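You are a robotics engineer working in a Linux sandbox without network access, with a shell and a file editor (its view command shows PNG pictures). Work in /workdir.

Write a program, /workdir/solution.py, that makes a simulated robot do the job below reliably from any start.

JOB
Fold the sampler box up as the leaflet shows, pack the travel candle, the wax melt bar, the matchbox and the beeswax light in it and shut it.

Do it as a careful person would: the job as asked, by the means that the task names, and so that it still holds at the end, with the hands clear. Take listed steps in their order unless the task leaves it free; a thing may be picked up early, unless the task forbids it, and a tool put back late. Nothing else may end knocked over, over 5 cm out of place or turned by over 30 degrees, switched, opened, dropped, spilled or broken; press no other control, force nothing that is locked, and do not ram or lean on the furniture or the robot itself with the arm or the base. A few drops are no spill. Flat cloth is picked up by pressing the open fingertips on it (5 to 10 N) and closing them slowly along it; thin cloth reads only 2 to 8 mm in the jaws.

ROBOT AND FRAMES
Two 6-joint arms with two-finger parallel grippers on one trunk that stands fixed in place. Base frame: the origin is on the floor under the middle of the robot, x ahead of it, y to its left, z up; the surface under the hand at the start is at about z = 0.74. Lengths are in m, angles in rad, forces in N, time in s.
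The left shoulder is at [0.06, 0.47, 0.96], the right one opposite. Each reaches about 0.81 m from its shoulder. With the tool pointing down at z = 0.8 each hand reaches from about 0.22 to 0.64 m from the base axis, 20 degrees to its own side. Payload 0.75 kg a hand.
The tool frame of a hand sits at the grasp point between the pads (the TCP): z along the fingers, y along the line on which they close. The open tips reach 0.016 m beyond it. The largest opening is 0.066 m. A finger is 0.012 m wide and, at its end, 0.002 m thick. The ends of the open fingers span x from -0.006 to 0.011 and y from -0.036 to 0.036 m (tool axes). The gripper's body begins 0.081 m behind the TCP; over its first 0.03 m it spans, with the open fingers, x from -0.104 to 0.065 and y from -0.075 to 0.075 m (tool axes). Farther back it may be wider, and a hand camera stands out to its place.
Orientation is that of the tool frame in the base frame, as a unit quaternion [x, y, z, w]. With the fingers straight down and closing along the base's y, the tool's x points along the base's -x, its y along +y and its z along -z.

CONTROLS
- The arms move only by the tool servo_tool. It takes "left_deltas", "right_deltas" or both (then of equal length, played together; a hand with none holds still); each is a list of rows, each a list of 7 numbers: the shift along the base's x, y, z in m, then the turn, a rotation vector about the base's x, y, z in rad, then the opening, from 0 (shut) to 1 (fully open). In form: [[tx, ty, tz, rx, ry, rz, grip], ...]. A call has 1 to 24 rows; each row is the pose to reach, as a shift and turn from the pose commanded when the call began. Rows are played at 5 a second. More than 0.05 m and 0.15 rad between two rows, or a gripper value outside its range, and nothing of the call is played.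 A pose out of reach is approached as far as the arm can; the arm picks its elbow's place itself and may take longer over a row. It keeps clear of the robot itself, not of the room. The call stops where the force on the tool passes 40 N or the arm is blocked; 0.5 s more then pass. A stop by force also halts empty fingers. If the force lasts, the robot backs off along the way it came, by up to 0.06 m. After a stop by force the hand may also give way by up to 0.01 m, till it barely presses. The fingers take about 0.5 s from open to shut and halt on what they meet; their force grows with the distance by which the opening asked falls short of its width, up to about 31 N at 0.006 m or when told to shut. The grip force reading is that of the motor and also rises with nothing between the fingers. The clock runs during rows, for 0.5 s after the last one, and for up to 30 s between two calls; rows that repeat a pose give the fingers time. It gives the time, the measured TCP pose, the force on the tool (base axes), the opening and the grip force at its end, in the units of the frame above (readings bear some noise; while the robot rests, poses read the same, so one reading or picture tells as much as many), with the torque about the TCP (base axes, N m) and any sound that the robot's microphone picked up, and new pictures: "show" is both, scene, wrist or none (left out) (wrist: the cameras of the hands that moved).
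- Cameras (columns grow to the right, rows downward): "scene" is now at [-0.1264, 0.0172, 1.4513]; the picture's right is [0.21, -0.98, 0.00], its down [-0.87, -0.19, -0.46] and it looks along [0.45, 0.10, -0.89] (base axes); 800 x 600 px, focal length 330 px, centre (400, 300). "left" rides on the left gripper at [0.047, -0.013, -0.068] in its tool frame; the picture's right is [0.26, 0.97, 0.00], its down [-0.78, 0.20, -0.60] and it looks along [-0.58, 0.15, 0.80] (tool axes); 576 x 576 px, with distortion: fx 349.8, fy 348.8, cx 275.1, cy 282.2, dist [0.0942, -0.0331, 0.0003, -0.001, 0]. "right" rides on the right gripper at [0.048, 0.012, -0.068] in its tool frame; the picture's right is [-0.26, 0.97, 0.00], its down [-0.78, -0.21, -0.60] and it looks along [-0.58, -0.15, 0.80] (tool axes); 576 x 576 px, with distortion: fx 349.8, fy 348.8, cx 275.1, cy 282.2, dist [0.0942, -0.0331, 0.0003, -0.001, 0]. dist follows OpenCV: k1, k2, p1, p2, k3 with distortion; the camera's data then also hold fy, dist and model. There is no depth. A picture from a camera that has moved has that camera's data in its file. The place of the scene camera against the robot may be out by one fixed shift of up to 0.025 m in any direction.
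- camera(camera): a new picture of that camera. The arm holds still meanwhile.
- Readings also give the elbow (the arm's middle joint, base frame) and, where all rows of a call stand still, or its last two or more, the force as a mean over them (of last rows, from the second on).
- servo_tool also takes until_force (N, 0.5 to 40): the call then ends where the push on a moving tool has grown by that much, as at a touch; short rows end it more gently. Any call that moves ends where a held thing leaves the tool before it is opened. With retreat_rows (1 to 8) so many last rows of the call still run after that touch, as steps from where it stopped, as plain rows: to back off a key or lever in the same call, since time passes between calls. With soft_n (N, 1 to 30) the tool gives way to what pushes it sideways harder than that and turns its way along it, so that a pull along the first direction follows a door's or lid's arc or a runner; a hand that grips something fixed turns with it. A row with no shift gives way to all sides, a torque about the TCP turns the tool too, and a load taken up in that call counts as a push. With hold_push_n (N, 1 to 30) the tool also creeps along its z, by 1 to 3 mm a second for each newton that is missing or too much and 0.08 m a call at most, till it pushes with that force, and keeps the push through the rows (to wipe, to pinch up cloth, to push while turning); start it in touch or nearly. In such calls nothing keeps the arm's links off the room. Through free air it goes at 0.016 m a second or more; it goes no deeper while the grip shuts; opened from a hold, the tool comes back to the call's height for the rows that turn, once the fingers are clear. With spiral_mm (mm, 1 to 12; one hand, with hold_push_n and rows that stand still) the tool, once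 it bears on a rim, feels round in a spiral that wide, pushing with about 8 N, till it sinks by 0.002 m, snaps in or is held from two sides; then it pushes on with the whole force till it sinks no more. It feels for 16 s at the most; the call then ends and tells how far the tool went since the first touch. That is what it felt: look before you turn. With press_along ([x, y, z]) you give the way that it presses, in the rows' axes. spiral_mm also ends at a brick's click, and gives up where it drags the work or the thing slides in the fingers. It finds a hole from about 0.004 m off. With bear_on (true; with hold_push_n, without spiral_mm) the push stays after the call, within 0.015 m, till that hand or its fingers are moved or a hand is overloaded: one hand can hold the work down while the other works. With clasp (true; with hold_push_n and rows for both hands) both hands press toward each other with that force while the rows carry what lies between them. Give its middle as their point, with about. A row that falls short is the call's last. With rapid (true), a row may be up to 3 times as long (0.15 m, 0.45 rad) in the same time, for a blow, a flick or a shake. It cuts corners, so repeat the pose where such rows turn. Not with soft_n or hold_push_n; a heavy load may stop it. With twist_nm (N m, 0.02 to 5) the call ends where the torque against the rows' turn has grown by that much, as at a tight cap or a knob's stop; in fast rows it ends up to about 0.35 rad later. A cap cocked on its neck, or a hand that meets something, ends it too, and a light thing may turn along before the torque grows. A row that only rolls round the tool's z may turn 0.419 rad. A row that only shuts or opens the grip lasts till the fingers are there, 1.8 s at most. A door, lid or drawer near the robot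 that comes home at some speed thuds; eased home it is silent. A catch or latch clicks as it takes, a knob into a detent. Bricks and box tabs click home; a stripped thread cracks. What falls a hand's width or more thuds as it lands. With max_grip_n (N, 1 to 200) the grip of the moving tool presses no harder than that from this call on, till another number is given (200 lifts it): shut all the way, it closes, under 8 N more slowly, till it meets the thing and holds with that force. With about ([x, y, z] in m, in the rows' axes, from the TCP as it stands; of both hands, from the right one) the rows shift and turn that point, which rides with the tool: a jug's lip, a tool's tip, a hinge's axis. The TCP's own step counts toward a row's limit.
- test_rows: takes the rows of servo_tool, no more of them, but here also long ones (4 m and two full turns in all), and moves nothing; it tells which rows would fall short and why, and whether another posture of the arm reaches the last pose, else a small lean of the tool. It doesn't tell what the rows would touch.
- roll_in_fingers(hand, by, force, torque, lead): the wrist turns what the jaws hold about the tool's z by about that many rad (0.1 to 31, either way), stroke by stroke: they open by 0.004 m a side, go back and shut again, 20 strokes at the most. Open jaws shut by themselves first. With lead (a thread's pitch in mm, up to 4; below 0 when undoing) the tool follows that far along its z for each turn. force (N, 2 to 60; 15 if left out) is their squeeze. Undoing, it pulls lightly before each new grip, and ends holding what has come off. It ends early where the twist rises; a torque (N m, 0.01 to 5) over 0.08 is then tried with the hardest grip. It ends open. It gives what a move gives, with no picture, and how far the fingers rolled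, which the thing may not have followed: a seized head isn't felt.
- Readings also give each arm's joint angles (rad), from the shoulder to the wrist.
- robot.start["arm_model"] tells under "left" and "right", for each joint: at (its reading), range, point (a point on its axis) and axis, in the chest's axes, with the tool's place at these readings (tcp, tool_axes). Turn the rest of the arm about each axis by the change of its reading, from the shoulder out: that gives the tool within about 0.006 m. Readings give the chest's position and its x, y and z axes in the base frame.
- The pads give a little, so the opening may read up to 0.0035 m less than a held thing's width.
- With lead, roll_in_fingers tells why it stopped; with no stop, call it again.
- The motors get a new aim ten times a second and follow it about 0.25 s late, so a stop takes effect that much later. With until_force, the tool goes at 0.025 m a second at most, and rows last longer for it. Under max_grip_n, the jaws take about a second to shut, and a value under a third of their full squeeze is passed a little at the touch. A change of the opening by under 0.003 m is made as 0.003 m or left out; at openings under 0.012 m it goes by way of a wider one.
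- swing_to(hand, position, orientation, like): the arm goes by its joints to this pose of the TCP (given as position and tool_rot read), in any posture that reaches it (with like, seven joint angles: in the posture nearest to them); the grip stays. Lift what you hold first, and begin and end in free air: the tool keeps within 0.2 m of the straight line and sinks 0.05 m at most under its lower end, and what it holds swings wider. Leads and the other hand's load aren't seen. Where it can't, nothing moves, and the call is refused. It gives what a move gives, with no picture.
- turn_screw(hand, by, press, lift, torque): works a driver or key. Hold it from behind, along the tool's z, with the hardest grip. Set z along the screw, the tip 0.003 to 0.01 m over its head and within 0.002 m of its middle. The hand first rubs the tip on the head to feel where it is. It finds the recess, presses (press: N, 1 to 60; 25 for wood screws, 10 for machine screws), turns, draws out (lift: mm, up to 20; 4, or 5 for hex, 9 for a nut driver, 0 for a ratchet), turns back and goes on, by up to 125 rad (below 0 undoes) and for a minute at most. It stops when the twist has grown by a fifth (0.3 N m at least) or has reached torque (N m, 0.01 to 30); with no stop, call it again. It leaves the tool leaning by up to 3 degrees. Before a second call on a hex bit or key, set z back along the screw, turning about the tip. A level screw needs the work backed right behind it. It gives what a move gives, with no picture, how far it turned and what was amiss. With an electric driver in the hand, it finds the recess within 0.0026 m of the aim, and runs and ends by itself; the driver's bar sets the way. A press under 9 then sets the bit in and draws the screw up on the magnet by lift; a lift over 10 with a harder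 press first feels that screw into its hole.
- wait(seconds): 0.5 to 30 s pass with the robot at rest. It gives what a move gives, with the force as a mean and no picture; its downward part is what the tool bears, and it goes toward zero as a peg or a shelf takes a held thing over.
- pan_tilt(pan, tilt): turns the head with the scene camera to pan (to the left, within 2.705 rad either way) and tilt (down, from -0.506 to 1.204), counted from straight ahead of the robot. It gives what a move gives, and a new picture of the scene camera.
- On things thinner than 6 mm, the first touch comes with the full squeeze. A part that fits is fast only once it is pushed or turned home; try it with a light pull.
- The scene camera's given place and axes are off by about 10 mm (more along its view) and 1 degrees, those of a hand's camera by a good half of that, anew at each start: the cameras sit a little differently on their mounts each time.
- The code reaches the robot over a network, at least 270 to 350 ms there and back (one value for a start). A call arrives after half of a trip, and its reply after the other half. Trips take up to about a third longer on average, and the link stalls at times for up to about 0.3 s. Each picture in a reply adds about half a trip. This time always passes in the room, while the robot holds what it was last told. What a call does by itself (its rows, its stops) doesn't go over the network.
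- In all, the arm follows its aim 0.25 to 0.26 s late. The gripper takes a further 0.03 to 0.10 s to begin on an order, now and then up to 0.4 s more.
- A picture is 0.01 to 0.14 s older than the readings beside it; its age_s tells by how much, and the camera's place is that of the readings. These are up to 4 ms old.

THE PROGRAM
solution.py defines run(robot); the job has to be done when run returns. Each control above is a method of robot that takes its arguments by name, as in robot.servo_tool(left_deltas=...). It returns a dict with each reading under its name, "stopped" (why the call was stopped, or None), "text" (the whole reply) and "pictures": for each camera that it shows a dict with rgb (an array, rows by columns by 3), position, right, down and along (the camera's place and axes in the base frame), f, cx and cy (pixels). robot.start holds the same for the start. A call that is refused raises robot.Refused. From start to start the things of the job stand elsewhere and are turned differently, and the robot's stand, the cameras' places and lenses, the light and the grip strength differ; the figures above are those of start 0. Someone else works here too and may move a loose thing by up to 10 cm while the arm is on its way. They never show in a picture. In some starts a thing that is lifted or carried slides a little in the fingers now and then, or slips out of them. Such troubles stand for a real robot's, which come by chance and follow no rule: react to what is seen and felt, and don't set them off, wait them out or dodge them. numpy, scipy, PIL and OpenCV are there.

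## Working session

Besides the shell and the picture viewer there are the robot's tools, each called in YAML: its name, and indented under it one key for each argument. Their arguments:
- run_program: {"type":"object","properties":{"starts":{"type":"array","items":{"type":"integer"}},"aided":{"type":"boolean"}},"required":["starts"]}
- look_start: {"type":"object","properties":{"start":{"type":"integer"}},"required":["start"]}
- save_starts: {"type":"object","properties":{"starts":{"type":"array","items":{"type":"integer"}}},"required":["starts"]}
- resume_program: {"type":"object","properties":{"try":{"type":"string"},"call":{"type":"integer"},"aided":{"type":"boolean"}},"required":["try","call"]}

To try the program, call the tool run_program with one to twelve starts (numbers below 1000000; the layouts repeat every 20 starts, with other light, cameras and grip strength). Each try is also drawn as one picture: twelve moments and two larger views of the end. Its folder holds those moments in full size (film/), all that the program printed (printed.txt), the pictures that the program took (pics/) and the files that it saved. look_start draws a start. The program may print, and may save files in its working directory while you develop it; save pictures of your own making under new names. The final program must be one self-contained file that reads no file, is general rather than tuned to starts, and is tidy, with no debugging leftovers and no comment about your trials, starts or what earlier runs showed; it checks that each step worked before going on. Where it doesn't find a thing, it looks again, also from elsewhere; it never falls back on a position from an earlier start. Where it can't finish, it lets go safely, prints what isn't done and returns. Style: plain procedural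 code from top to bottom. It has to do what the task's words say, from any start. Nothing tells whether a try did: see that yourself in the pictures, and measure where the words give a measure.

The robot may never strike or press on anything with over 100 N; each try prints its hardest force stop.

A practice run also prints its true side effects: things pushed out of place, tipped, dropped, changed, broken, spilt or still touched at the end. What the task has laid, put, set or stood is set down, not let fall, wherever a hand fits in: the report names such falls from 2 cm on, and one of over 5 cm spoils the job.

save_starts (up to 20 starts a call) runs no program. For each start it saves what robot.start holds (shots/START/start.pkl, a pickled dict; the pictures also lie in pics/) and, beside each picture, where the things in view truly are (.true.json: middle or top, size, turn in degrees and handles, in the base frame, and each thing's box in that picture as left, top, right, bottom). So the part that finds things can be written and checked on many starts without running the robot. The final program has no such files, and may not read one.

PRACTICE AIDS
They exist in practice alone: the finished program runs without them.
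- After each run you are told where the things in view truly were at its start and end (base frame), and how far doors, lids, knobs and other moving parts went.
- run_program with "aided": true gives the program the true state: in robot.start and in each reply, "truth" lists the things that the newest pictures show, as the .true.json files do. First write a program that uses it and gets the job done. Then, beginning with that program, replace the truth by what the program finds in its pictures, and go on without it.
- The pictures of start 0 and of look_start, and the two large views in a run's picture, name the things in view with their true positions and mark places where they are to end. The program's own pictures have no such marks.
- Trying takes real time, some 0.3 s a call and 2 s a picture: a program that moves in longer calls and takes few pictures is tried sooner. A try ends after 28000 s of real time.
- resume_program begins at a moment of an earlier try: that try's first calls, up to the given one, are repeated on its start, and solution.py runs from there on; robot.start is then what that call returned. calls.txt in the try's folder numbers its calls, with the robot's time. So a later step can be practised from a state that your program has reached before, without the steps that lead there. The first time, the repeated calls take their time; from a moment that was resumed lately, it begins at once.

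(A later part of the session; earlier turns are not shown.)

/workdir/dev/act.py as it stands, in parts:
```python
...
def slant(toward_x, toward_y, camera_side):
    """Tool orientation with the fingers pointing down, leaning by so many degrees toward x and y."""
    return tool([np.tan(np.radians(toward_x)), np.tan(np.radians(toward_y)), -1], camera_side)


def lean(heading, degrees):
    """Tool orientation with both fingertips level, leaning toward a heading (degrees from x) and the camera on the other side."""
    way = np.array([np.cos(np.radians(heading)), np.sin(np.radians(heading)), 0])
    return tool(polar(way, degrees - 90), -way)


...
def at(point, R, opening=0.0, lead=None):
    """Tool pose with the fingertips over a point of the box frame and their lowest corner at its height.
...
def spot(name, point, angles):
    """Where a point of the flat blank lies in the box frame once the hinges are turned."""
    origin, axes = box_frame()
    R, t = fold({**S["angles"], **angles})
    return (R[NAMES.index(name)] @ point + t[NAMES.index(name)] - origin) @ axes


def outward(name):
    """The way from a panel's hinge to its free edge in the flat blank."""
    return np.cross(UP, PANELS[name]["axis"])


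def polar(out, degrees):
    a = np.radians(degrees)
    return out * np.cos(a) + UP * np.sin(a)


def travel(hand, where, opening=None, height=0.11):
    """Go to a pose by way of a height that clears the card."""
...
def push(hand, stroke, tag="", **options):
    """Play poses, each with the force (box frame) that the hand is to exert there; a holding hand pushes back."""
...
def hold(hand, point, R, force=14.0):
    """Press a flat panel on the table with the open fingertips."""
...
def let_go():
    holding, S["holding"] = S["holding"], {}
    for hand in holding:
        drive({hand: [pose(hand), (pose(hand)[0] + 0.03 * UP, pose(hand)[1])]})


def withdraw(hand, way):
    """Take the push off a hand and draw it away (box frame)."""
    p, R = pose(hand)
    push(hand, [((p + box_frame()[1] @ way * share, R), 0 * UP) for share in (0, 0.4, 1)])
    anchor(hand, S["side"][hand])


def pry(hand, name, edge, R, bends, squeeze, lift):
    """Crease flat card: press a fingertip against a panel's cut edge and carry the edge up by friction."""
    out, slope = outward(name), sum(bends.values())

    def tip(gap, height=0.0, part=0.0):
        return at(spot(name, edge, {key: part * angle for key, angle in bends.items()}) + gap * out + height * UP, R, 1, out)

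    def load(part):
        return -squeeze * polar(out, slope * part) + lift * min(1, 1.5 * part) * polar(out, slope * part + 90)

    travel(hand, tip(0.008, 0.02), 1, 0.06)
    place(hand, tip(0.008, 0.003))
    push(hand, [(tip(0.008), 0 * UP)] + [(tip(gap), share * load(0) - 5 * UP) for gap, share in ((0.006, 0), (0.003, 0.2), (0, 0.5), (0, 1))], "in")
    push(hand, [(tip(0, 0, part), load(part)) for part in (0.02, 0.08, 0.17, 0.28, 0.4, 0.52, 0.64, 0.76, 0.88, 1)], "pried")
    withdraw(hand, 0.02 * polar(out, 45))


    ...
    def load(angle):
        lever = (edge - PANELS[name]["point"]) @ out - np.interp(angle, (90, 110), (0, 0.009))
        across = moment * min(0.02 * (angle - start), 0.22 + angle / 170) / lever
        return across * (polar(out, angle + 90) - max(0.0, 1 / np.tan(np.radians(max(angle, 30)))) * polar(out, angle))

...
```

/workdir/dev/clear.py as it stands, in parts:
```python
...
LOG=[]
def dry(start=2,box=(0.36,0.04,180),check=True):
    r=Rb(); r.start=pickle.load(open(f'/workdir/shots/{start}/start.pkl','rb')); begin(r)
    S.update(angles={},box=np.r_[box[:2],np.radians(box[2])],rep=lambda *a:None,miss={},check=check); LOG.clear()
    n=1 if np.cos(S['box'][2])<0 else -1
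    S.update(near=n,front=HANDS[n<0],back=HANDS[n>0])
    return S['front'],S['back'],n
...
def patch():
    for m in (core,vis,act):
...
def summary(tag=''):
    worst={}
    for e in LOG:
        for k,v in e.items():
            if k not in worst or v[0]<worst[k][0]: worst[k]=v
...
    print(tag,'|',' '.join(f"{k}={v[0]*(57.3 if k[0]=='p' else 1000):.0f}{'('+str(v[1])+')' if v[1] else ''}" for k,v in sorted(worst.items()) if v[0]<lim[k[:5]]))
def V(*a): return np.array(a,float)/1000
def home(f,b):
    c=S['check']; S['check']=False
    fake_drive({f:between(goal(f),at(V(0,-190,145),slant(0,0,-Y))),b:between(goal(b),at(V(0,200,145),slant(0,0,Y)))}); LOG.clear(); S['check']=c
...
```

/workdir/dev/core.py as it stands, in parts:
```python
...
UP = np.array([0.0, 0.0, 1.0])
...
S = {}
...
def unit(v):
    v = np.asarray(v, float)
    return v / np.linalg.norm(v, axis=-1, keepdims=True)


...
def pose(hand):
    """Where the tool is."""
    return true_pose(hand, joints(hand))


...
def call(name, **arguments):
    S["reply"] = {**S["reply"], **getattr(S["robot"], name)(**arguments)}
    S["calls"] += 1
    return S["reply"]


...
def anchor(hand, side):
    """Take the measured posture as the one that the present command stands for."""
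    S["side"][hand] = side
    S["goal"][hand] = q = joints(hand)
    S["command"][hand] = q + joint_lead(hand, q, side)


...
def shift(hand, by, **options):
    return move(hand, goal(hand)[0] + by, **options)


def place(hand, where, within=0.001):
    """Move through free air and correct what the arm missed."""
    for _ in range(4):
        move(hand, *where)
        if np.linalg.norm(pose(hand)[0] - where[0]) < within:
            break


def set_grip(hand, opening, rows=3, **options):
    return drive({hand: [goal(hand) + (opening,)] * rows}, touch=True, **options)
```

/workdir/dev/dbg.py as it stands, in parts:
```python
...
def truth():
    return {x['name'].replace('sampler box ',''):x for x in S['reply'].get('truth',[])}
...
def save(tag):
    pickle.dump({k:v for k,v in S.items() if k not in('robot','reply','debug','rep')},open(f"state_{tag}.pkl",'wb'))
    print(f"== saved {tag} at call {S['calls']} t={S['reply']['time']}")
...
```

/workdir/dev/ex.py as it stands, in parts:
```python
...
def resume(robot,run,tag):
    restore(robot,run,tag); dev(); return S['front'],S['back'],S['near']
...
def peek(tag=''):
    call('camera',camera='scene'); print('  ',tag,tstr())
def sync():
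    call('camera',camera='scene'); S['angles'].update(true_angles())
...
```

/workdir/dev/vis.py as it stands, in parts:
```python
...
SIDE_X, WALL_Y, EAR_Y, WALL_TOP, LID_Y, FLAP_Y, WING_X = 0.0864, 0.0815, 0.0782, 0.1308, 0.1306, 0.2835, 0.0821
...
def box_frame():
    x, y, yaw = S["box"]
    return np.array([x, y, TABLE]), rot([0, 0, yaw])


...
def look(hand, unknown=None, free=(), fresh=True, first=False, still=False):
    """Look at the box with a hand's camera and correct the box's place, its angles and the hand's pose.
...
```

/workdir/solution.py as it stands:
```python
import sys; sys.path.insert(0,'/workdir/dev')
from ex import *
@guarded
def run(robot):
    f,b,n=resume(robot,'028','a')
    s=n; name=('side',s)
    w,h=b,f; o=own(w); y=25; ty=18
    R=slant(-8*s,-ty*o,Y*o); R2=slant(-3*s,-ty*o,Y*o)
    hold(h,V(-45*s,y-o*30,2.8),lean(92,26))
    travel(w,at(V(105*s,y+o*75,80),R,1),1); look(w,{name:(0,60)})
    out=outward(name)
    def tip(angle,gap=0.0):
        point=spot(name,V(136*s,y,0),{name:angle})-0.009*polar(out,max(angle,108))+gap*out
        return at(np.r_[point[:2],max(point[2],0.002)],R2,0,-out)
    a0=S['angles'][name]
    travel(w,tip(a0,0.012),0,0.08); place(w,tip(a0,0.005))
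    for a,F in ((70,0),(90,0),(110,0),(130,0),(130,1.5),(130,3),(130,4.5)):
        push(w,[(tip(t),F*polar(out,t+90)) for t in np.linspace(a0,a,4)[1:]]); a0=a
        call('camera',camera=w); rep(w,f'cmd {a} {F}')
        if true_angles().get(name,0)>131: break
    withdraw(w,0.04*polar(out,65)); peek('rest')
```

```bash
cd /workdir; cat dev/clear.py dev/mont.py dev/last.sh; ls runs/031_start2 runs/031_start2/film; tail -20 runs/031_start2/printed.txt
```

```text
"""dev only: clearances and dry runs"""
from act import *
import core,vis,act,pickle
from scipy.spatial import cKDTree
def _hull(A,B,n=14):
    A,B=np.array(A,float),np.array(B,float); out=[]
    for k in np.linspace(0,1,n):
        Q=A+(B-A)*k
        for a,b in zip(Q,np.roll(Q,-1,0)): out+=list(np.linspace(a,b,max(2,int(np.linalg.norm(b-a)/6)+1)))
    return np.array(out)
def _box(x0,x1,y0,y1,z0,z1):
    g=[np.linspace(a,b,int(abs(b-a)/7)+2) for a,b in((x0,x1),(y0,y1),(z0,z1))]
    P=np.stack(np.meshgrid(*g,indexing='ij'),-1); m=np.ones(P.shape[:3],bool); m[1:-1,1:-1,1:-1]=False; return P[m]
_rect=lambda x0,x1,y0,y1,z:[(x0,y0,z),(x1,y0,z),(x1,y1,z),(x0,y1,z)]
FINGER=np.vstack([_hull(_rect(-2,7.9,0,2.1,16),_rect(-29,28,4,24,-56),19),_hull(_rect(-29,28,4,24,-56),_rect(-22,22,3,23,-81),5)])
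BODY={'rail':_box(-26,26,-76,76,-108,-81),'plate':_box(-44,-26,-30,30,-110,-92),'motor':_box(-48,14,-20,20,-146,-108),
 'cam':np.vstack([_box(40,65,-24,24,-102,-76),_box(26,45,-18,18,-100,-90)]),
 'd405':np.vstack([_hull([(-72,-22,-122),(-72,22,-122),(-88,22,-148),(-88,-22,-148)],[(-112,-22,-100),(-112,22,-100),(-130,22,-128),(-130,-22,-128)],8),_box(-75,-48,-20,20,-146,-122)]),
 'wrist':_box(-28,28,-28,28,-200,-146)}
def cloud(hand,q,grip):
    p,R=true_pose(hand,q); pts=forward(hand,q)[2]; w=grip*OPENING*500
    parts={'finger':np.vstack([(FINGER+[0,w,0])*[1,s,1] for s in(1,-1)]),**BODY}
    out={k:p+v/1000@R.T for k,v in parts.items()}
    a=unit(pts[2]-pts[4]); u=unit(np.cross(a,UP)); v=np.cross(a,u)
    out['forearm']=np.array([pts[4]+a*t+0.033*(u*np.cos(k)+v*np.sin(k)) for t in np.arange(0,0.2,0.015) for k in np.arange(0,6.28,0.5)])
    return out
def panel_dist(P,angles):
    R,t=fold(angles); best=(9,None)
    for i,n in enumerate(NAMES):
        L=(P-t[i])@R[i]; o=cv2.convexHull(PANELS[n]['outline'].astype(np.float32))[:,0]; sd=unit(np.roll(o,-1,0)-o)
        d=-(sd[:,0]*(L[:,1:2]-o[:,1])-sd[:,1]*(L[:,:1]-o[:,0])).min(1); z=np.abs(L[:,2]-CARD/2)-CARD/2
        dist=np.where((d>0)|(z>0),np.hypot(np.maximum(d,0),np.maximum(z,0)),np.maximum(d,z)).min()
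        if dist<best[0]: best=(dist,n)
    return best
def clearance(qs,grips,angles):
    C={h:cloud(h,qs[h],grips[h]) for h in HANDS}; out={}
    lab={h:np.array([k for k,v in C[h].items() for _ in v]) for h in HANDS}; A,B=[np.vstack(list(C[h].values())) for h in HANDS]
    d,i=cKDTree(B).query(A,distance_upper_bound=0.06); k=d.argmin()
    out['hands']=(min(d[k],0.06),f"{lab['left'][k]}/{lab['right'][min(i[k],len(B)-1)]}")
    for h in HANDS:
        body=np.vstack([v for k,v in C[h].items() if k!='finger']); l=lab[h][len(C[h]['finger']):]; k=body[:,2].argmin()
        out['table '+h[0]]=(body[k,2]-TABLE,l[k]); low=body[body[:,2]<TABLE+0.26]
        if len(low): out['card '+h[0]]=panel_dist(low[::2],angles)
    return out
class Rb: pass
LOG=[]
def dry(start=2,box=(0.36,0.04,180),check=True):
    r=Rb(); r.start=pickle.load(open(f'/workdir/shots/{start}/start.pkl','rb')); begin(r)
    S.update(angles={},box=np.r_[box[:2],np.radians(box[2])],rep=lambda *a:None,miss={},check=check); LOG.clear()
    n=1 if np.cos(S['box'][2])<0 else -1
    S.update(near=n,front=HANDS[n<0],back=HANDS[n>0])
    return S['front'],S['back'],n
def fake_drive(paths,touch=False,show=None,**o):
    rows=schedule(paths)
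    for k,row in enumerate(rows):
        for h,st in row.items():
            S['command'][h],S['goal'][h],S['side'][h],S['grip'][h]=st
            q=S['goal'][h]; pts=forward(h,q)[2]; p,R=forward(h,q)[:2]
            LOG.append({'pitch '+h[0]:(abs(q[4]),''),'reach '+h[0]:(0.608-np.linalg.norm(pts[4]-pts[1]),''),'railx '+h[0]:(min((p+R@[0,y,-0.095])[0] for y in(-0.076,0.076)),'')})
        if S['check'] and (k%2==0 or k==len(rows)-1): LOG.append(clearance(S['goal'],S['grip'],S['angles']))
    return True
def patch():
    for m in (core,vis,act):
        m.drive=fake_drive; m.joints=lambda h:S['goal'][h] if h in S['goal'] else np.array(S['reply'][h+'_joint angles'])[JOINTS]; m.look=lambda *a,**k:{}; m.pose=goal
def summary(tag=''):
    worst={}
    for e in LOG:
        for k,v in e.items():
            if k not in worst or v[0]<worst[k][0]: worst[k]=v
    LOG.clear(); lim={'railx':0.21,'hands':0.03,'table':0.035,'card ':0.02,'pitch':0.45,'reach':0.03}
    print(tag,'|',' '.join(f"{k}={v[0]*(57.3 if k[0]=='p' else 1000):.0f}{'('+str(v[1])+')' if v[1] else ''}" for k,v in sorted(worst.items()) if v[0]<lim[k[:5]]))
def V(*a): return np.array(a,float)/1000
def home(f,b):
    c=S['check']; S['check']=False
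    fake_drive({f:between(goal(f),at(V(0,-190,145),slant(0,0,-Y))),b:between(goal(b),at(V(0,200,145),slant(0,0,Y)))}); LOG.clear(); S['check']=c
def record(hand,fn):
    """Joint states that a function takes a hand through."""
    out=[]; old=act.drive
    def d(paths,**o):
        for row in schedule(paths):
            for h,st in row.items():
                S['command'][h],S['goal'][h],S['side'][h],S['grip'][h]=st
                if h==hand: out.append((st[1],st[3]))
        return True
    for m in (core,vis,act): m.drive=d
    try: fn()
    finally:
        for m in (core,vis,act): m.drive=old
    return out
def margins(hand,states):
    r=min(0.608-np.linalg.norm(forward(hand,q)[2][4]-forward(hand,q)[2][1]) for q,g in states)
    low=[cloud(hand,q,g) for q,g in states[::2]]
    return f"reach={r*1000:.0f} pitch={min(abs(q[4]) for q,g in states)*57.3:.0f} railx={min(c['rail'][:,0].min() for c in low)*1000:.0f} wristx={min(forward(hand,q)[2][4][0] for q,g in states)*1000:.0f} table={min(np.vstack([v for k,v in c.items() if k!='finger'])[:,2].min() for c in low)*1000-740:.0f}"
def tree_of(hand,states): return cKDTree(np.vstack([np.vstack(list(cloud(hand,q,g).values()))[::2] for q,g in states[::2]+states[-1:]]))
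def best_holder(hand,tree,xs,ys,heads,tilts,angles_list=(),top=3,cost=lambda *a:0,opening=1,z=2.8):
    out=[]; q0=S['goal'][hand]
    for x in xs:
        for y in ys:
            for hd in heads:
                for t in tilts:
                    where=at(V(x,y,z),lean(hd,t),opening); q,short=solve(hand,q0,*where); q,short=solve(hand,q,*where)
                    if short>0.001: continue
                    pts=forward(hand,q)[2]; reach=0.608-np.linalg.norm(pts[4]-pts[1])
                    if reach<0.018 or abs(q[4])<0.3: continue
                    P=np.vstack(list(cloud(hand,q,opening).values()))[::2]; d=min(0.04,tree.query(P,distance_upper_bound=0.04)[0].min())
                    out.append([d*1000-cost(x,y,hd,t),d*1000,reach*1000,abs(q[4])*57.3,x,y,hd,t,P])
    out.sort(key=lambda r:-r[0]); k=0
    for r in out[:40]:
        P=r[-1]; P=P[P[:,2]>TABLE+0.012]; c=min([panel_dist(P,a)[0] for a in angles_list]+[0.04])
        if c<0.006: continue
        print('    holder',r[4:8],f'clear={r[1]:.0f} reach={r[2]:.0f} pitch={r[3]:.0f} card={c*1000:.0f}'); k+=1
        if k==top: break
import sys,glob,cv2,numpy as np
# usage: mont.py rundir(or 'last') cols scale names...
d=sys.argv[1]
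if d=='last': d=sorted(glob.glob('/workdir/runs/*'))[-1]
elif not d.startswith('/'): d=glob.glob('/workdir/runs/'+d+'*')[0]
cols=int(sys.argv[2]); sc=float(sys.argv[3]); names=sys.argv[4:]
fs=[]
for n in names:
    if n.startswith('last'):
        fs+=sorted(glob.glob(d+'/pics/*.png'))[-int(n[4:]):]
    else: fs+=sorted(glob.glob(d+'/pics/'+n+'*.png')) or sorted(glob.glob(d+'/'+n+'*.png')) or sorted(glob.glob(d+'/'+n+'*.jpg'))
ims=[]
for f in fs:
    im=cv2.imread(f)
    if im.shape[:2]==(600,800): im=im[100:484,208:592]
    im=cv2.resize(im,(576,576),interpolation=cv2.INTER_CUBIC)
    im=(255*(im/255.)**0.75).astype(np.uint8)
    im=cv2.resize(im,None,fx=sc,fy=sc,interpolation=cv2.INTER_AREA if sc<1 else cv2.INTER_CUBIC)
    cv2.putText(im,f.split('/')[-1][:-4],(4,16),0,0.55,(0,255,255),2); ims.append(im)
while len(ims)%cols: ims.append(ims[0]*0)
cv2.imwrite('/workdir/pics/m.png',np.vstack([np.hstack(ims[r:r+cols]) for r in range(0,len(ims),cols)]))
cat $(ls -d /workdir/runs/* | tail -1)/printed.txt | cut -c1-${1:-200}
runs/031_start2:
calls.txt
film
film.png
fit078l.jpg
fit085r.jpg
pics
printed.txt
solution.py
state_z.pkl
views

runs/031_start2/film:
00_138s.png
01_146s.png
02_146s.png
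03_154s.png
04_154s.png
05_162s.png
06_162s.png
07_171s.png
08_171s.png
09_174s.png
10_174s.png
11_174s.png
#78 look l 1.00 rot=(-0.0 0.0 1.2) d=(-0.4 -0.1 -0.1)  TRUE side+=47 box=(418 76 0) -179
#85 look r 0.94 rot=(-0.0 -0.0 -0.4) d=(-1.4 -1.3 0.2) side+=45[52, 52] TRUE side+=47 box=(417 76 0) -179
#89 cmd 70 0 r tip=(112.3 19.5 41.1) miss=(2.6 -0.8 0.5) F=(6 9 3) w=0.0 ['taken'] TRUE side+=66 box=(417 76 0) -179
#91 cmd 90 0 r tip=(95.5 18.4 45.5) miss=(2.7 -1.9 1.5) F=(6 9 3) w=0.0 ['taken'] TRUE side+=87 box=(417 77 0) -179
#93 cmd 110 0 r tip=(79.5 16.8 43.0) miss=(3.5 -3.5 1.4) F=(6 10 4) w=0.0 ['taken'] TRUE side+=106 box=(417 77 0) -179
#95 cmd 130 0 r tip=(69.3 14.9 36.3) miss=(5.7 -5.4 1.3) F=(8 9 3) w=0.0 ['taken'] TRUE side+=124 box=(417 77 0) -179
#97 cmd 130 1.5 r tip=(63.6 17.0 35.8) miss=(5.3 -6.9 2.4) F=(3 -1 4) w=0.0 ['taken'] TRUE side+=131 box=(417 77 0) -179
#99 cmd 130 3 r tip=(60.5 19.4 33.6) miss=(7.4 -8.3 1.8) F=(9 5 5) w=0.0 ['taken'] TRUE side+=136 fear+=-2 bear+=-2 box=(417 77 0) -179
   rest TRUE side+=77 box=(417 77 0) -179
== saved z at call 101 t=173.7
```

View /workdir/start0/pics/000_scene.png

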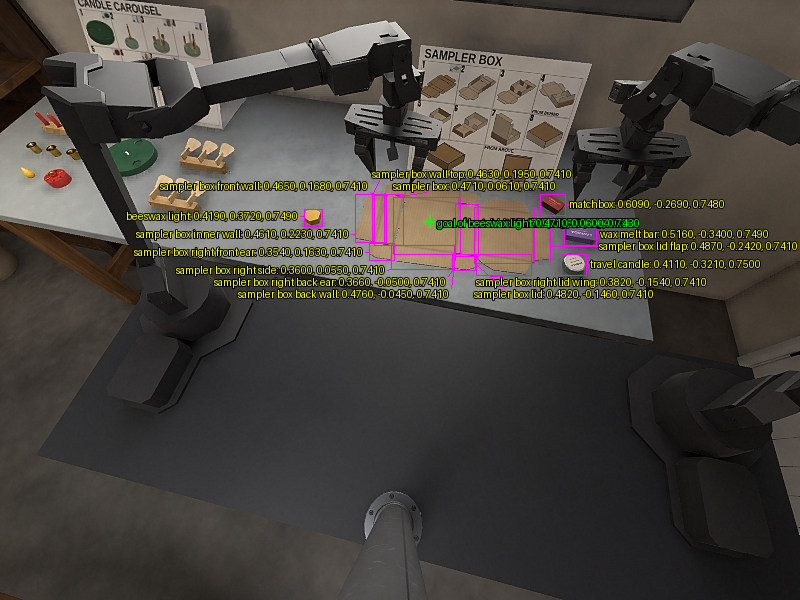

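```bash
cd /workdir; ls pics; cat shots/2/pics/000_scene.true.json | python3 -c "
import json,sys
for x in json.load(sys.stdin): print(x)
" | cut -c1-420 | head -30
```

```text
m.png
m0.png
m1.png
time_s
things
```

View /workdir/runs/031_start2/film/11_174s.png

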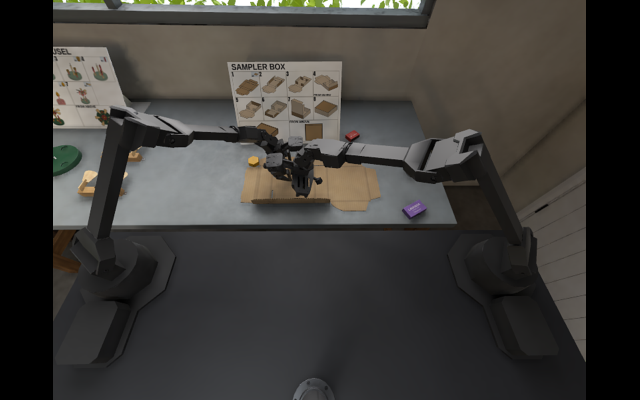

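```bash
cd /workdir; python3 -c "
import json,sys
for x in json.load(open('shots/2/pics/000_scene.true.json'))['things']: print(x)
" | cut -c1-420 | head -30; python3 -c "
import pickle
s=pickle.load(open('/workdir/shots/2/start.pkl','rb')); print(s['text'][:3000] if 'text' in s else s.keys())"
```

```text
{'name': 'sampler box', 'centre': [0.409, 0.002, 0.741], 'size': [0.173, 0.163, 0.003], 'yaw': -174.0, 'tilt': 0, 'foot_top_z': [0.74, 0.743], 'box': [283, 273, 366, 348]}
{'name': 'travel candle', 'centre': [0.472, -0.392, 0.75], 'size': [0.054, 0.054, 0.021], 'yaw': -117.0, 'tilt': 0, 'foot_top_z': [0.74, 0.761], 'box': [451, 245, 471, 264]}
{'name': 'sampler box inside', 'top': [0.409, 0.0, 0.743], 'size': [0.146, 0.126], 'yaw': -174.0}
{'name': 'wax melt bar', 'centre': [0.298, -0.356, 0.749], 'size': [0.075, 0.042, 0.019], 'yaw': -61.0, 'tilt': 0, 'foot_top_z': [0.74, 0.759], 'box': [458, 293, 491, 324]}
{'name': 'matchbox', 'centre': [0.671, -0.171, 0.748], 'size': [0.053, 0.036, 0.017], 'yaw': 128.0, 'tilt': 0, 'foot_top_z': [0.74, 0.757], 'box': [356, 213, 376, 232]}
{'name': 'beeswax light', 'centre': [0.515, 0.232, 0.749], 'size': [0.04, 0.046, 0.018], 'yaw': 166.0, 'tilt': 0, 'foot_top_z': [0.74, 0.758], 'box': [213, 285, 235, 302]}
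{'name': 'sampler box right side', 'centre': [0.299, -0.009, 0.741], 'moves': 'turns', 'axis': [-0.1, 0.99, 0.0], 'pivot': [0.323, -0.007, 0.741], 'now': 0.0, 'shut_open': [90.0, 0.0], 'box': [300, 325, 372, 365]}
{'name': 'sampler box front wall', 'centre': [0.398, 0.108, 0.741], 'moves': 'turns', 'axis': [0.99, 0.1, 0.0], 'pivot': [0.401, 0.083, 0.741], 'now': -0.0, 'shut_open': [90.0, 0.0], 'box': [263, 291, 298, 355]}
{'name': 'sampler box right front ear', 'centre': [0.288, 0.098, 0.741], 'handles': [[0.29, 0.121, 0.741]], 'moves': 'turns', 'axis': [0.99, 0.1, 0.0], 'pivot': [0.29, 0.068, 0.741], 'now': -0.0, 'shut_open': [90.0, 0.0], 'box': [274, 348, 304, 371]}
{'name': 'sampler box right lid wing', 'centre': [0.33, -0.218, 0.741], 'handles': [[0.317, -0.23, 0.741]], 'moves': 'turns', 'axis': [-0.1, 0.99, 0.0], 'pivot': [0.349, -0.213, 0.741], 'now': 0.0, 'shut_open': [90.0, 0.0], 'box': [387, 298, 440, 323]}
{'name': 'sampler box wall top', 'centre': [0.396, 0.135, 0.741], 'moves': 'turns', 'axis': [0.99, 0.1, 0.0], 'pivot': [0.396, 0.132, 0.741], 'now': -0.0, 'shut_open': [90.0, 0.0], 'box': [261, 298, 276, 355]}
{'name': 'sampler box lid', 'centre': [0.43, -0.204, 0.741], 'moves': 'turns', 'axis': [-0.99, -0.1, 0.0], 'pivot': [0.422, -0.128, 0.741], 'now': 0.0, 'shut_open': [90.0, 0.0], 'box': [363, 253, 441, 317]}
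{'name': 'sampler box inner wall', 'centre': [0.393, 0.163, 0.741], 'handles': [[0.391, 0.179, 0.741]], 'moves': 'turns', 'axis': [0.99, 0.1, 0.0], 'pivot': [0.395, 0.139, 0.741], 'now': 0.0, 'shut_open': [90.0, 0.0], 'box': [241, 298, 273, 361]}
{'name': 'sampler box right back ear', 'centre': [0.31, -0.114, 0.741], 'handles': [[0.316, -0.135, 0.741]], 'moves': 'turns', 'axis': [-0.99, -0.1, 0.0], 'pivot': [0.306, -0.087, 0.741], 'now': 0.0, 'shut_open': [90.0, 0.0], 'box': [365, 318, 392, 341]}
{'name': 'sampler box back wall', 'centre': [0.42, -0.104, 0.741], 'moves': 'turns', 'axis': [-0.99, -0.1, 0.0], 'pivot': [0.417, -0.079, 0.741], 'now': -0.0, 'shut_open': [90.0, 0.0], 'box': [344, 268, 385, 324]}
{'name': 'sampler box lid flap', 'centre': [0.44, -0.3, 0.741], 'handles': [[0.441, -0.313, 0.741]], 'moves': 'turns', 'axis': [-0.99, -0.1, 0.0], 'pivot': [0.438, -0.28, 0.741], 'now': 0.0, 'shut_open': [90.0, 0.0], 'box': [415, 253, 452, 296]}
time: 0.0
left_position: [0.3528, 0.0346, 1.0275]
left_tool_rot: [0.0, 1.0, 0.007, -0.004]
left_contact_force: [-0.3, 0.3, -0.5]
left_moment: [-0.04, 0.01, -0.01]
left_width: 0.066
left_finger_force: 0.1
left_joint angles: [0.979, 0.691, 0.0, 0.63, 0.0, 1.836, 0.977]
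left_elbow: [0.192, 0.273, 1.153]
right_position: [0.3622, -0.2088, 1.042]
right_tool_rot: [-0.003, 1.0, -0.003, -0.004]
right_contact_force: [-0.4, -0.3, 0.2]
right_moment: [-0.03, -0.03, 0.03]
right_width: 0.066
right_finger_force: 0.1
right_joint angles: [0.712, 0.143, 0.0, 1.45, 0.002, 1.559, 0.707]
right_elbow: [0.137, -0.404, 1.2482]
chest position: [0.0001, 0.0001, 0.9598]
chest axes: [[1.0, 0.0, 0.0], [0.0, 1.0, 0.0], [0.0, 0.0, 1.0]]
head pan, tilt: [-0.279, 0.948]
```

View /workdir/pics/m0.png

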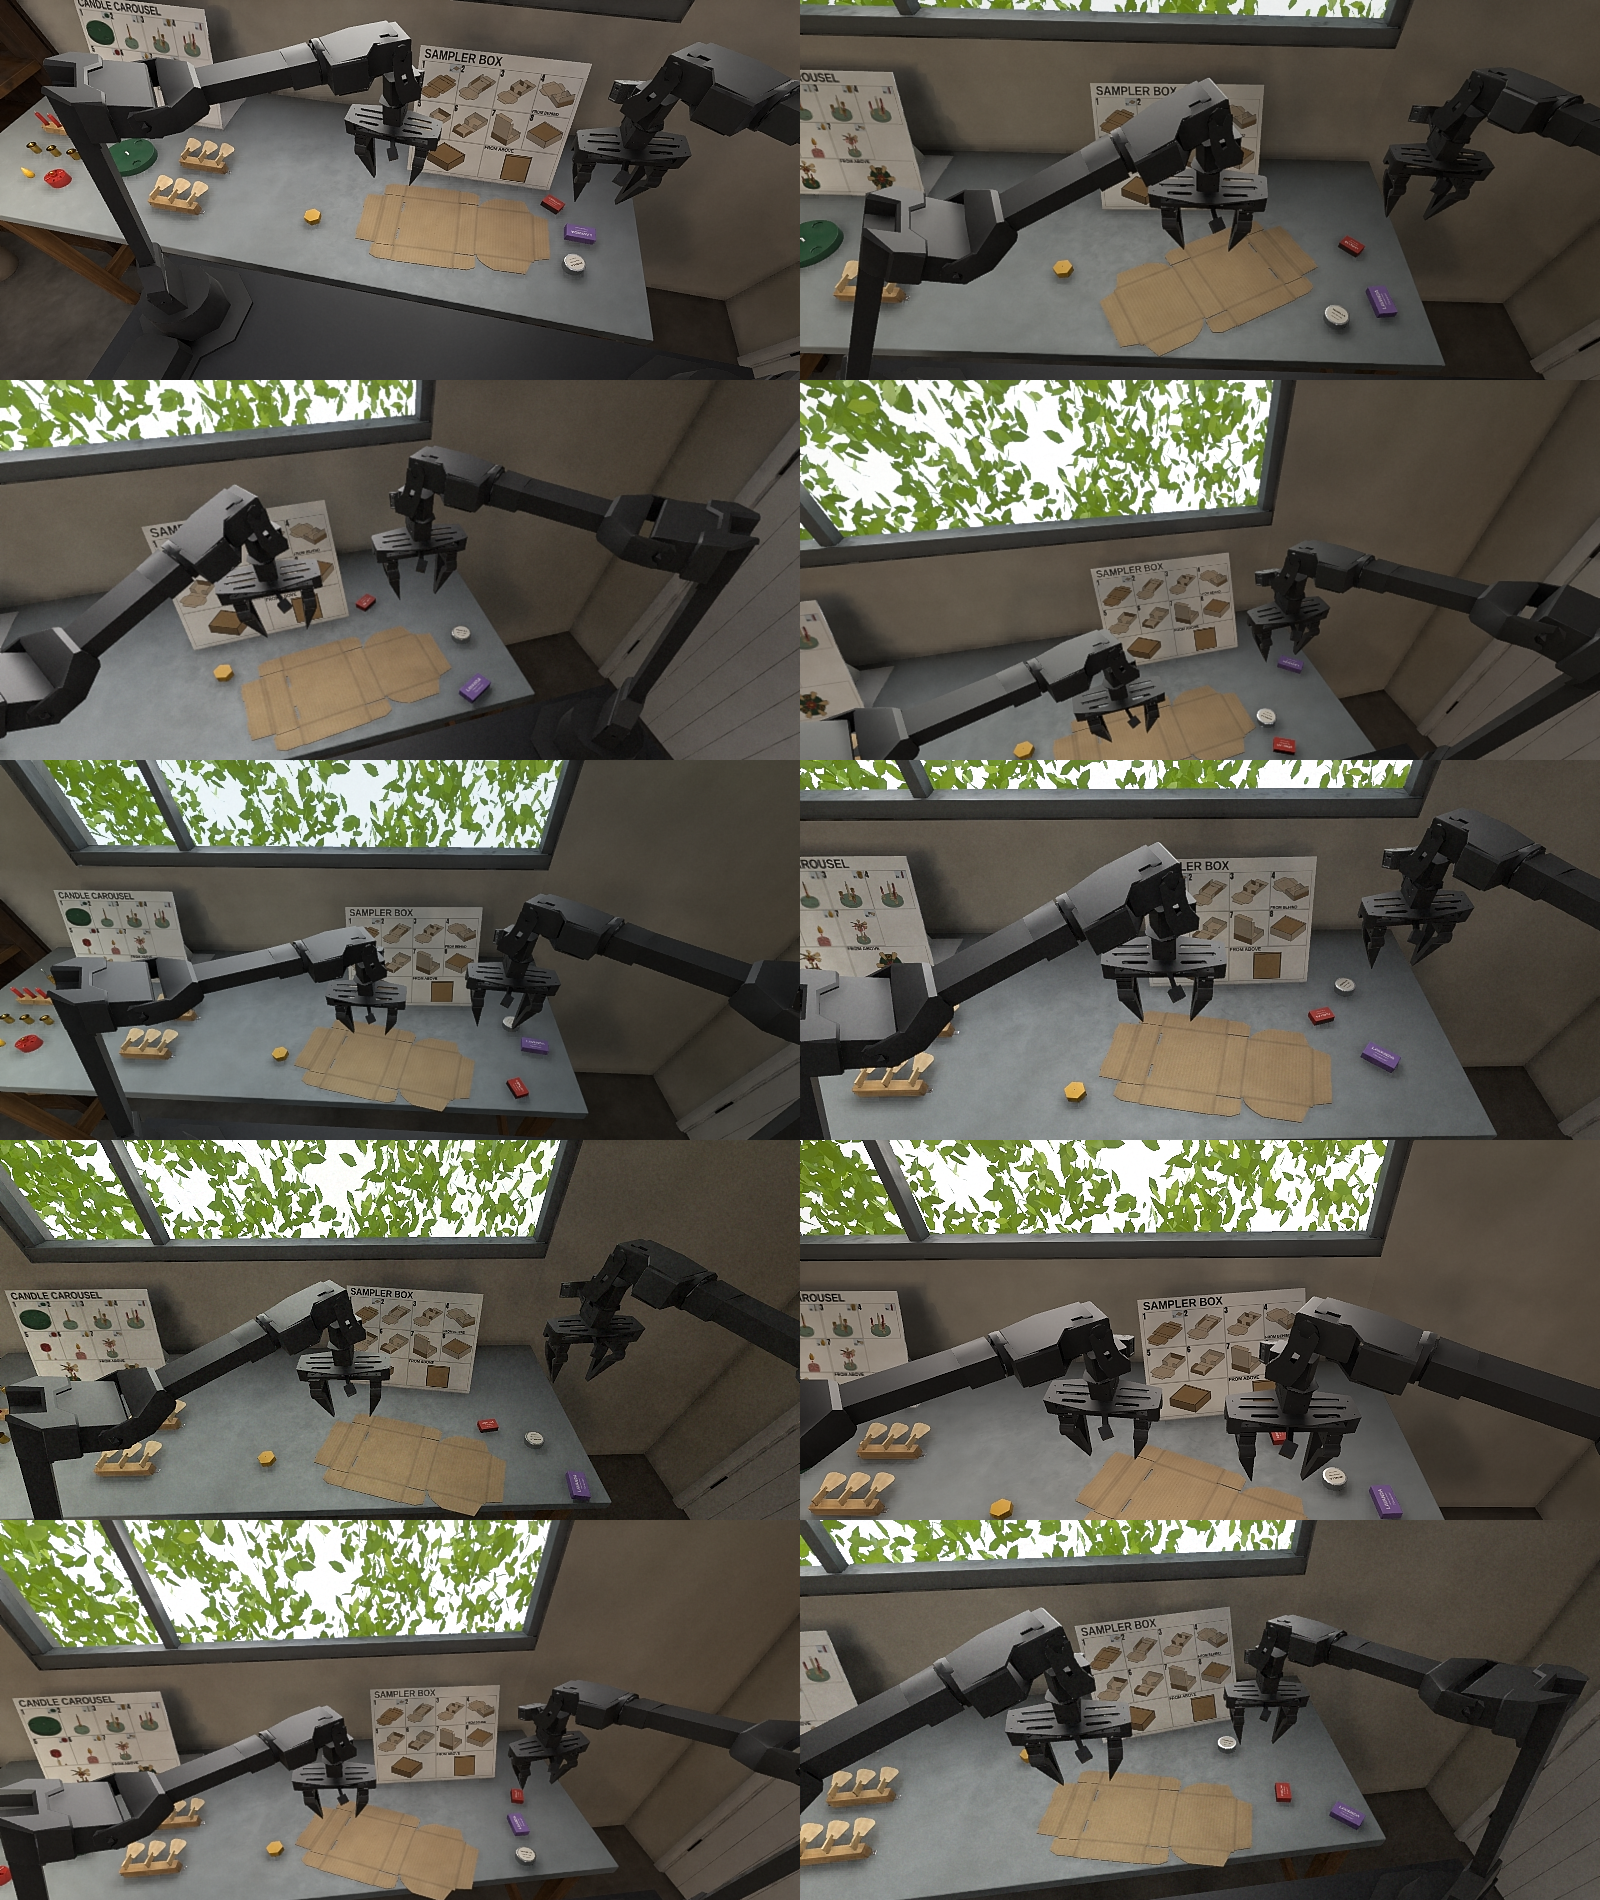

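```bash
cd /workdir; cat runs/030_start2/solution.py; cat runs/030_start2/printed.txt | cut -c1-170 | tail -30; cat dev/t14.py
```

```text
import sys; sys.path.insert(0,'/workdir/dev')
from ex import *
def run(robot):
    f,b,n=resume(robot,'028','a')
    S['quiet']=('in','pried'); s=-n; name=('side',s)
    w,h=f,b; o=own(w); y=-15; ty=25
    R=slant(-8*s,-ty*o,Y*o); R2=slant(-3*s,-ty*o,Y*o)
    hold(h,V(-45*s,y-o*30,2.8),lean(-100,28)); rep(h,'hold')
    view=lambda: at(V(105*s,y+o*75,80),R,1)
    for k in range(4):
        travel(w,view(),1); look(w,{name:(0,60)})
        if S['angles'][name]>9: break
        pry(w,name,V(136*s,y,0),R,{name:35},6,3)
    else: return
    out=outward(name)
    def tip(angle,gap=0.0):
        point=spot(name,V(136*s,y,0),{name:angle})-0.009*polar(out,max(angle,108))+gap*out
        return at(np.r_[point[:2],max(point[2],0.002)],R2,0,-out)
    a0=S['angles'][name]
    travel(w,tip(a0,0.012),0,0.08); place(w,tip(a0,0.005))
    for a in (50,70,90,110,130,150):
        if a<a0+5: continue
        push(w,[(tip(t),0*UP) for t in np.linspace(a0,a,4)[1:]]); a0=a
        call('camera',camera=w); rep(w,f'cmd {a}')
    withdraw(w,0.04*polar(out,65)); peek('rest')
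    save('a')
#78 look r 0.98 rot=(-0.0 0.3 1.1) d=(0.6 -2.6 0.9)  TRUE side+=47 box=(418 76 0) -179
#83 hold r tip=(46.4 16.0 6.4) miss=(-7.4 -16.4 34.0) F=(-6 -13 19) w=66.0  
#85 look l 1.00 rot=(0.4 -0.1 0.3) d=(-1.0 5.2 0.5) side-=1[52, 52] TRUE side+=47 box=(417 73 0) -179
#95 look l 0.98 rot=(-0.0 0.1 0.6) d=(-8.2 7.3 -0.2) side-=8[52, 52] TRUE side+=47 side-=8 box=(424 67 0) -180
#104 look l 0.99 rot=(0.0 0.0 -0.2) d=(0.8 -0.6 0.0) side-=21[52, 52] TRUE side+=47 side-=22 box=(424 67 0) -180
Traceback (most recent call last):
  File "solution.py", line 20, in run
    travel(w,tip(a0,0.012),0,0.08); place(w,tip(a0,0.005))
    ~~~~~~^^^^^^^^^^^^^^^^^^^^^^^^
  File "/workdir/dev/act.py", line 60, in travel
    drive({hand: path})
    ~~~~~^^^^^^^^^^^^^^
  File "/workdir/dev/core.py", line 195, in drive
    rows = schedule(paths)
  File "/workdir/dev/core.py", line 179, in schedule
    plans = {hand: plan(hand, path) for hand, path in paths.items()}
                   ~~~~^^^^^^^^^^^^
  File "/workdir/dev/core.py", line 167, in plan
    raise Failed(f"the {hand} hand cannot reach {np.round(point[0], 3)}")
core.Failed: the left hand cannot reach [0.573 0.081 0.82 ]
import sys; sys.path.insert(0,'/workdir/dev')
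import clear; from clear import *
clear.patch(); from act import *; import act
for real in (0,1):
  if real: act.pushing=lambda h,w,F,T=0:w
  for box in ((0.425,0.09,180),(0.42,0.072,182)):
    f,b,n=dry(2,box); home(f,b)
    jobs={b:(('side',n),V(136*n,-30,0),slant(-8*n,-24,Y),{('side',n):1}),f:(('side',-n),V(-136*n,-30,0),slant(8*n,24,-Y),{('side',-n):1})}
    try:
        pry(jobs,42,12); summary('pry')
        S['angles']={('side',1):15,('side',-1):15}
        sweep({b:(('side',n),V(136*n,-30,0),slant(-8*n,-24,Y)),f:(('side',-n),V(-136*n,-30,0),slant(2*n,27,-Y))},135,0.45); summary('sweep')
    except Failed as e: print(e)
```

```bash
cd /workdir; python3 - <<'E'
s=open('dev/act.py').read()
i=s.index('def pry(')
s=s[:i]+'''def press_on(hand, where, force, rounds=2, tag=""):
    """Send the tool beyond a pose by what it fell short of it."""
    axes = box_frame()[1]
    for _ in range(rounds):
        short = (where[0] - pose(hand)[0]) @ axes
        if np.linalg.norm(short) < 0.002:
            break
        force = force + np.clip(250 * short, -2, 2)
        push(hand, [(where, force)], tag)


def pry(hand, name, edge, R, bends, squeeze=6.0, lift=3.0):
    """Crease flat card: press a fingertip against a panel's cut edge and carry the edge up by friction."""
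    out = outward(name)
    start = np.array([S["angles"].get(key, 0.0) for key in bends])
    bite = np.clip(spot(name, edge, {})[2], 0, 0.008)

    def angles(part):
        return start + part * (np.array(list(bends.values())) - start)

    def tip(gap, height=0.0, part=0.0):
        return at(spot(name, edge, dict(zip(bends, angles(part)))) + gap * out + (height - bite) * UP, R, 1, out)

    def load(part):
        slope = angles(part).sum()
        return (-squeeze * np.interp(slope, (35, 70), (1, 0)) * polar(out, slope)
                + lift * np.interp(slope - start.sum(), (0, 23, 45, 70), (0, 1, 1, 0.5)) * polar(out, slope + 90))

    down = 5 * UP * (spot(name, edge, {})[2] < 0.003)
    travel(hand, tip(0.008, 0.02), 1, 0.06)
    place(hand, tip(0.008, 0.003))
    push(hand, [(tip(0.008), 0 * UP)] + [(tip(gap), share * load(0) - down) for gap, share in ((0.006, 0), (0.003, 0.2), (0, 0.5), (0, 1))], "in")
    push(hand, [(tip(0, 0, part), load(part)) for part in np.linspace(0, 1, 4 + int((angles(1) - start).sum() / 5))[1:] ** 1.4], "pried")
    withdraw(hand, 0.02 * polar(out, 45))


def sweep(hand, name, edge, R, end, force=1.5):
    """Push a lifted panel over with the shut fingers."""
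    out, start = outward(name), S["angles"][name]
    face = 111.5 - np.degrees(np.arctan2(-R[:, 2] @ out, -R[2, 2]))

    def tip(angle, gap=0.0):
        point = spot(name, edge, {name: angle}) - 0.01 * polar(out, max(angle, face)) + gap * out
        return at(np.r_[point[:2], max(point[2], 0.002)], R, 0, -out)

    travel(hand, tip(start, 0.012), 0, 0.08)
    place(hand, tip(start, 0.005), 0.002)
    push(hand, [(tip(angle), force * k * polar(out, angle + 90)) for k, angle in zip(np.linspace(0, 1, 12), np.linspace(start, end, 12))], "swept")
    press_on(hand, tip(end), force * polar(out, end + 90), tag="on")
    withdraw(hand, 0.04 * polar(out, 65))


def swing_ear(hand, name, R, end):
    """Push an ear of a raised side inward with the shut fingers."""
    s, start = name[1], S["angles"].get(name, 0.0)
    along = -1 if name[0] == "front ear" else 1

    def tip(angle, gap=0.0):
        return at(spot(name, np.array([s * 0.113, along * (EAR_Y + 0.038), -0.011 - gap]), {name: angle}), R)

    def load(angle):
        return unit(tip(angle, -0.01)[0] - tip(angle)[0]) @ box_frame()[1]

    travel(hand, tip(start, 0.012), 0, 0.075)
    push(hand, [(tip(angle), 0.6 * load(angle)) for angle in np.linspace(start, end, 16)], "ear")
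    press_on(hand, tip(end), 0.6 * load(end), tag="on")
    push(hand, [(tip(angle), 0 * UP) for angle in np.linspace(end, end - 40, 4)])
    withdraw(hand, 0.045 * UP)
'''
open('dev/act.py','w').write(s)
E
cat > dev/t15.py <<'E'
import sys; sys.path.insert(0,'/workdir/dev')
import clear; from clear import *
clear.patch(); from act import *; import act
act.press_on=lambda *a,**k:None
def own(h): return 1 if h==S['back'] else -1
def park(*hands,z=130):
    for h in hands: travel(h,at(V(0,220*own(h),z),slant(0,-10*own(h),Y*own(h))),1)
def T(tag,fn):
    try: fn(); summary(tag)
    except Failed as e: print(tag,e); LOG.clear()
for box in ((0.417,0.077,181),):
    f,b,n=dry(2,box); home(f,b); s=-n; name=('side',s)
    S['angles']={('side',n):77}
    T('hold',lambda:hold(b,V(45,20,2.8),lean(-100,28)))
    R=slant(-8*s,25,-Y)
    T('pry',lambda:pry(f,name,V(136*s,-15,0),R,{name:35}))
    S['angles'][name]=8
    T('pry2',lambda:pry(f,name,V(136*s,-15,0),R,{name:95}))
    S['angles'][name]=48
    T('sweep',lambda:sweep(f,name,V(136*s,-15,0),slant(0,25,-Y),136))
    S['angles'][name]=77
    let_go(); park(b); LOG.clear()
    T('hold',lambda:hold(b,V(0,150,2.8),lean(-90,20)))
    T('fear far',lambda:swing_ear(f,('front ear',-n),slant(-5,10,-Y),160)); S['angles']['front ear',-n]=85
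    T('fear near',lambda:swing_ear(f,('front ear',n),slant(0,10,-Y),160)); S['angles']['front ear',n]=85
    let_go(); park(b,f); LOG.clear()
    T('hold',lambda:hold(f,V(0,-110,2.8),lean(90,20)))
    T('bear near',lambda:swing_ear(b,('back ear',n),slant(0,-15,Y),160)); S['angles']['back ear',n]=85
    for a in (15,20,25): T('bear far',lambda:swing_ear(b,('back ear',-n),slant(-a,-a,Y),160))
E
python3 dev/t15.py
```

```text
hold | card r=1(('back ear', 1)) table r=32(cam)
pry | card r=1(('back ear', 1)) hands=16(rail/d405) table r=32(cam)
pry2 | card r=1(('back ear', 1)) hands=4(rail/d405) table r=32(cam)
sweep | card r=1(('back ear', 1)) hands=9(rail/d405) table r=32(cam)
hold | 
fear far | 
fear near | 
hold | 
bear near | hands=19(d405/d405)
bear far | hands=3(d405/d405) reach r=24
bear far | hands=13(d405/d405)
bear far | hands=23(d405/d405) pitch r=21
```

```bash
cd /workdir; cat > dev/t15.py <<'E'
import sys; sys.path.insert(0,'/workdir/dev')
import clear; from clear import *
clear.patch(); from act import *; import act
act.press_on=lambda *a,**k:None
def T(tag,fn):
    try: fn(); summary(tag)
    except Failed as e: print(tag,e); LOG.clear()
for hp,hl in (((30,35),(-95,28)),((25,45),(-90,28)),((30,40),(-80,28))):
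    f,b,n=dry(2,(0.417,0.077,181)); home(f,b); s=-n; name=('side',s)
    S['angles']={('side',n):77}
    T('hold',lambda:hold(b,V(*hp,2.8),lean(*hl)))
    R=slant(-8*s,25,-Y)
    T('pry',lambda:pry(f,name,V(136*s,-15,0),R,{name:35}))
    S['angles'][name]=8
    T('pry2',lambda:pry(f,name,V(136*s,-15,0),R,{name:95}))
    S['angles'][name]=48
    T('sweep',lambda:sweep(f,name,V(136*s,-15,0),slant(0,25,-Y),136))
E
python3 dev/t15.py
```

```text
hold | card r=5(('back ear', 1)) table r=32(cam)
pry | card r=5(('back ear', 1)) hands=21(rail/d405) table r=32(cam)
pry2 | card r=5(('back ear', 1)) hands=9(finger/d405) table r=32(cam)
sweep | card r=5(('back ear', 1)) hands=18(rail/d405) table r=32(cam)
hold | card r=11(('back ear', 1)) table r=32(cam)
pry | card r=11(('back ear', 1)) hands=27(finger/d405) table r=32(cam)
pry2 | card r=11(('back ear', 1)) hands=15(finger/d405) table r=32(cam)
sweep | card r=11(('back ear', 1)) hands=26(rail/d405) table r=32(cam)
hold | card r=13(('back ear', 1)) table r=32(cam)
pry | card r=13(('back ear', 1)) hands=26(rail/d405) table r=32(cam)
pry2 | card r=13(('back ear', 1)) hands=17(rail/d405) table r=32(cam)
sweep | card r=13(('back ear', 1)) hands=23(rail/d405) table r=32(cam)
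```

```bash
cd /workdir; cat >> dev/ex.py <<'E'
def cheat_move(h,name,to):
    call('camera',camera='scene'); t=truth()[name]; c=np.array(t['centre']); R=slant(0,0,[-1,0,0]) if 0 else box_frame()[1]@slant(0,-10*own(h),Y*own(h))
    travel(h,(c+[0,0,0.05],R),1); place(h,(np.r_[c[:2],TABLE+0.021],R),0.002); set_grip(h,0,5); anchor(h,S['side'][h])
    travel(h,(np.r_[to,TABLE+0.022],R),None,0.06); set_grip(h,1,4); shift(h,[0,0,0.06])
E
cat > solution.py <<'E'
import sys; sys.path.insert(0,'/workdir/dev')
from ex import *
@guarded
def run(robot):
    f,b,n=resume(robot,'031','z'); S['quiet']=('in',)
    let_go(); park(b); park(f); sync()
    cheat_move(f,'beeswax light',(0.42,0.42)); park(f)
    s=-n; name=('side',s)
    hold(b,V(30*n,40,2.8),lean(-80,28))
    R=slant(-8*s,25,-Y); view=lambda: at(V(105*s,-90,80),R,1)
    for k in range(4):
        travel(f,view(),1); look(f,{name:(0,65)})
        if S['angles'][name]>35: break
        pry(f,name,V(136*s,-15,0),R,{name:35 if S['angles'][name]<5 else 95})
    sweep(f,name,V(136*s,-15,0),slant(0,25,-Y),137); sync()
    let_go(); park(b); park(f); peek('sides'); save('a')
    hold(b,V(0,150,2.8),lean(-90,20))
    for s,R in ((-n,slant(-5,10,-Y)),(n,slant(0,10,-Y))):
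        swing_ear(f,('front ear',s),R,155); sync(); peek('ear')
    let_go(); park(b); park(f); save('b')
E
```

```text
(no output)
```

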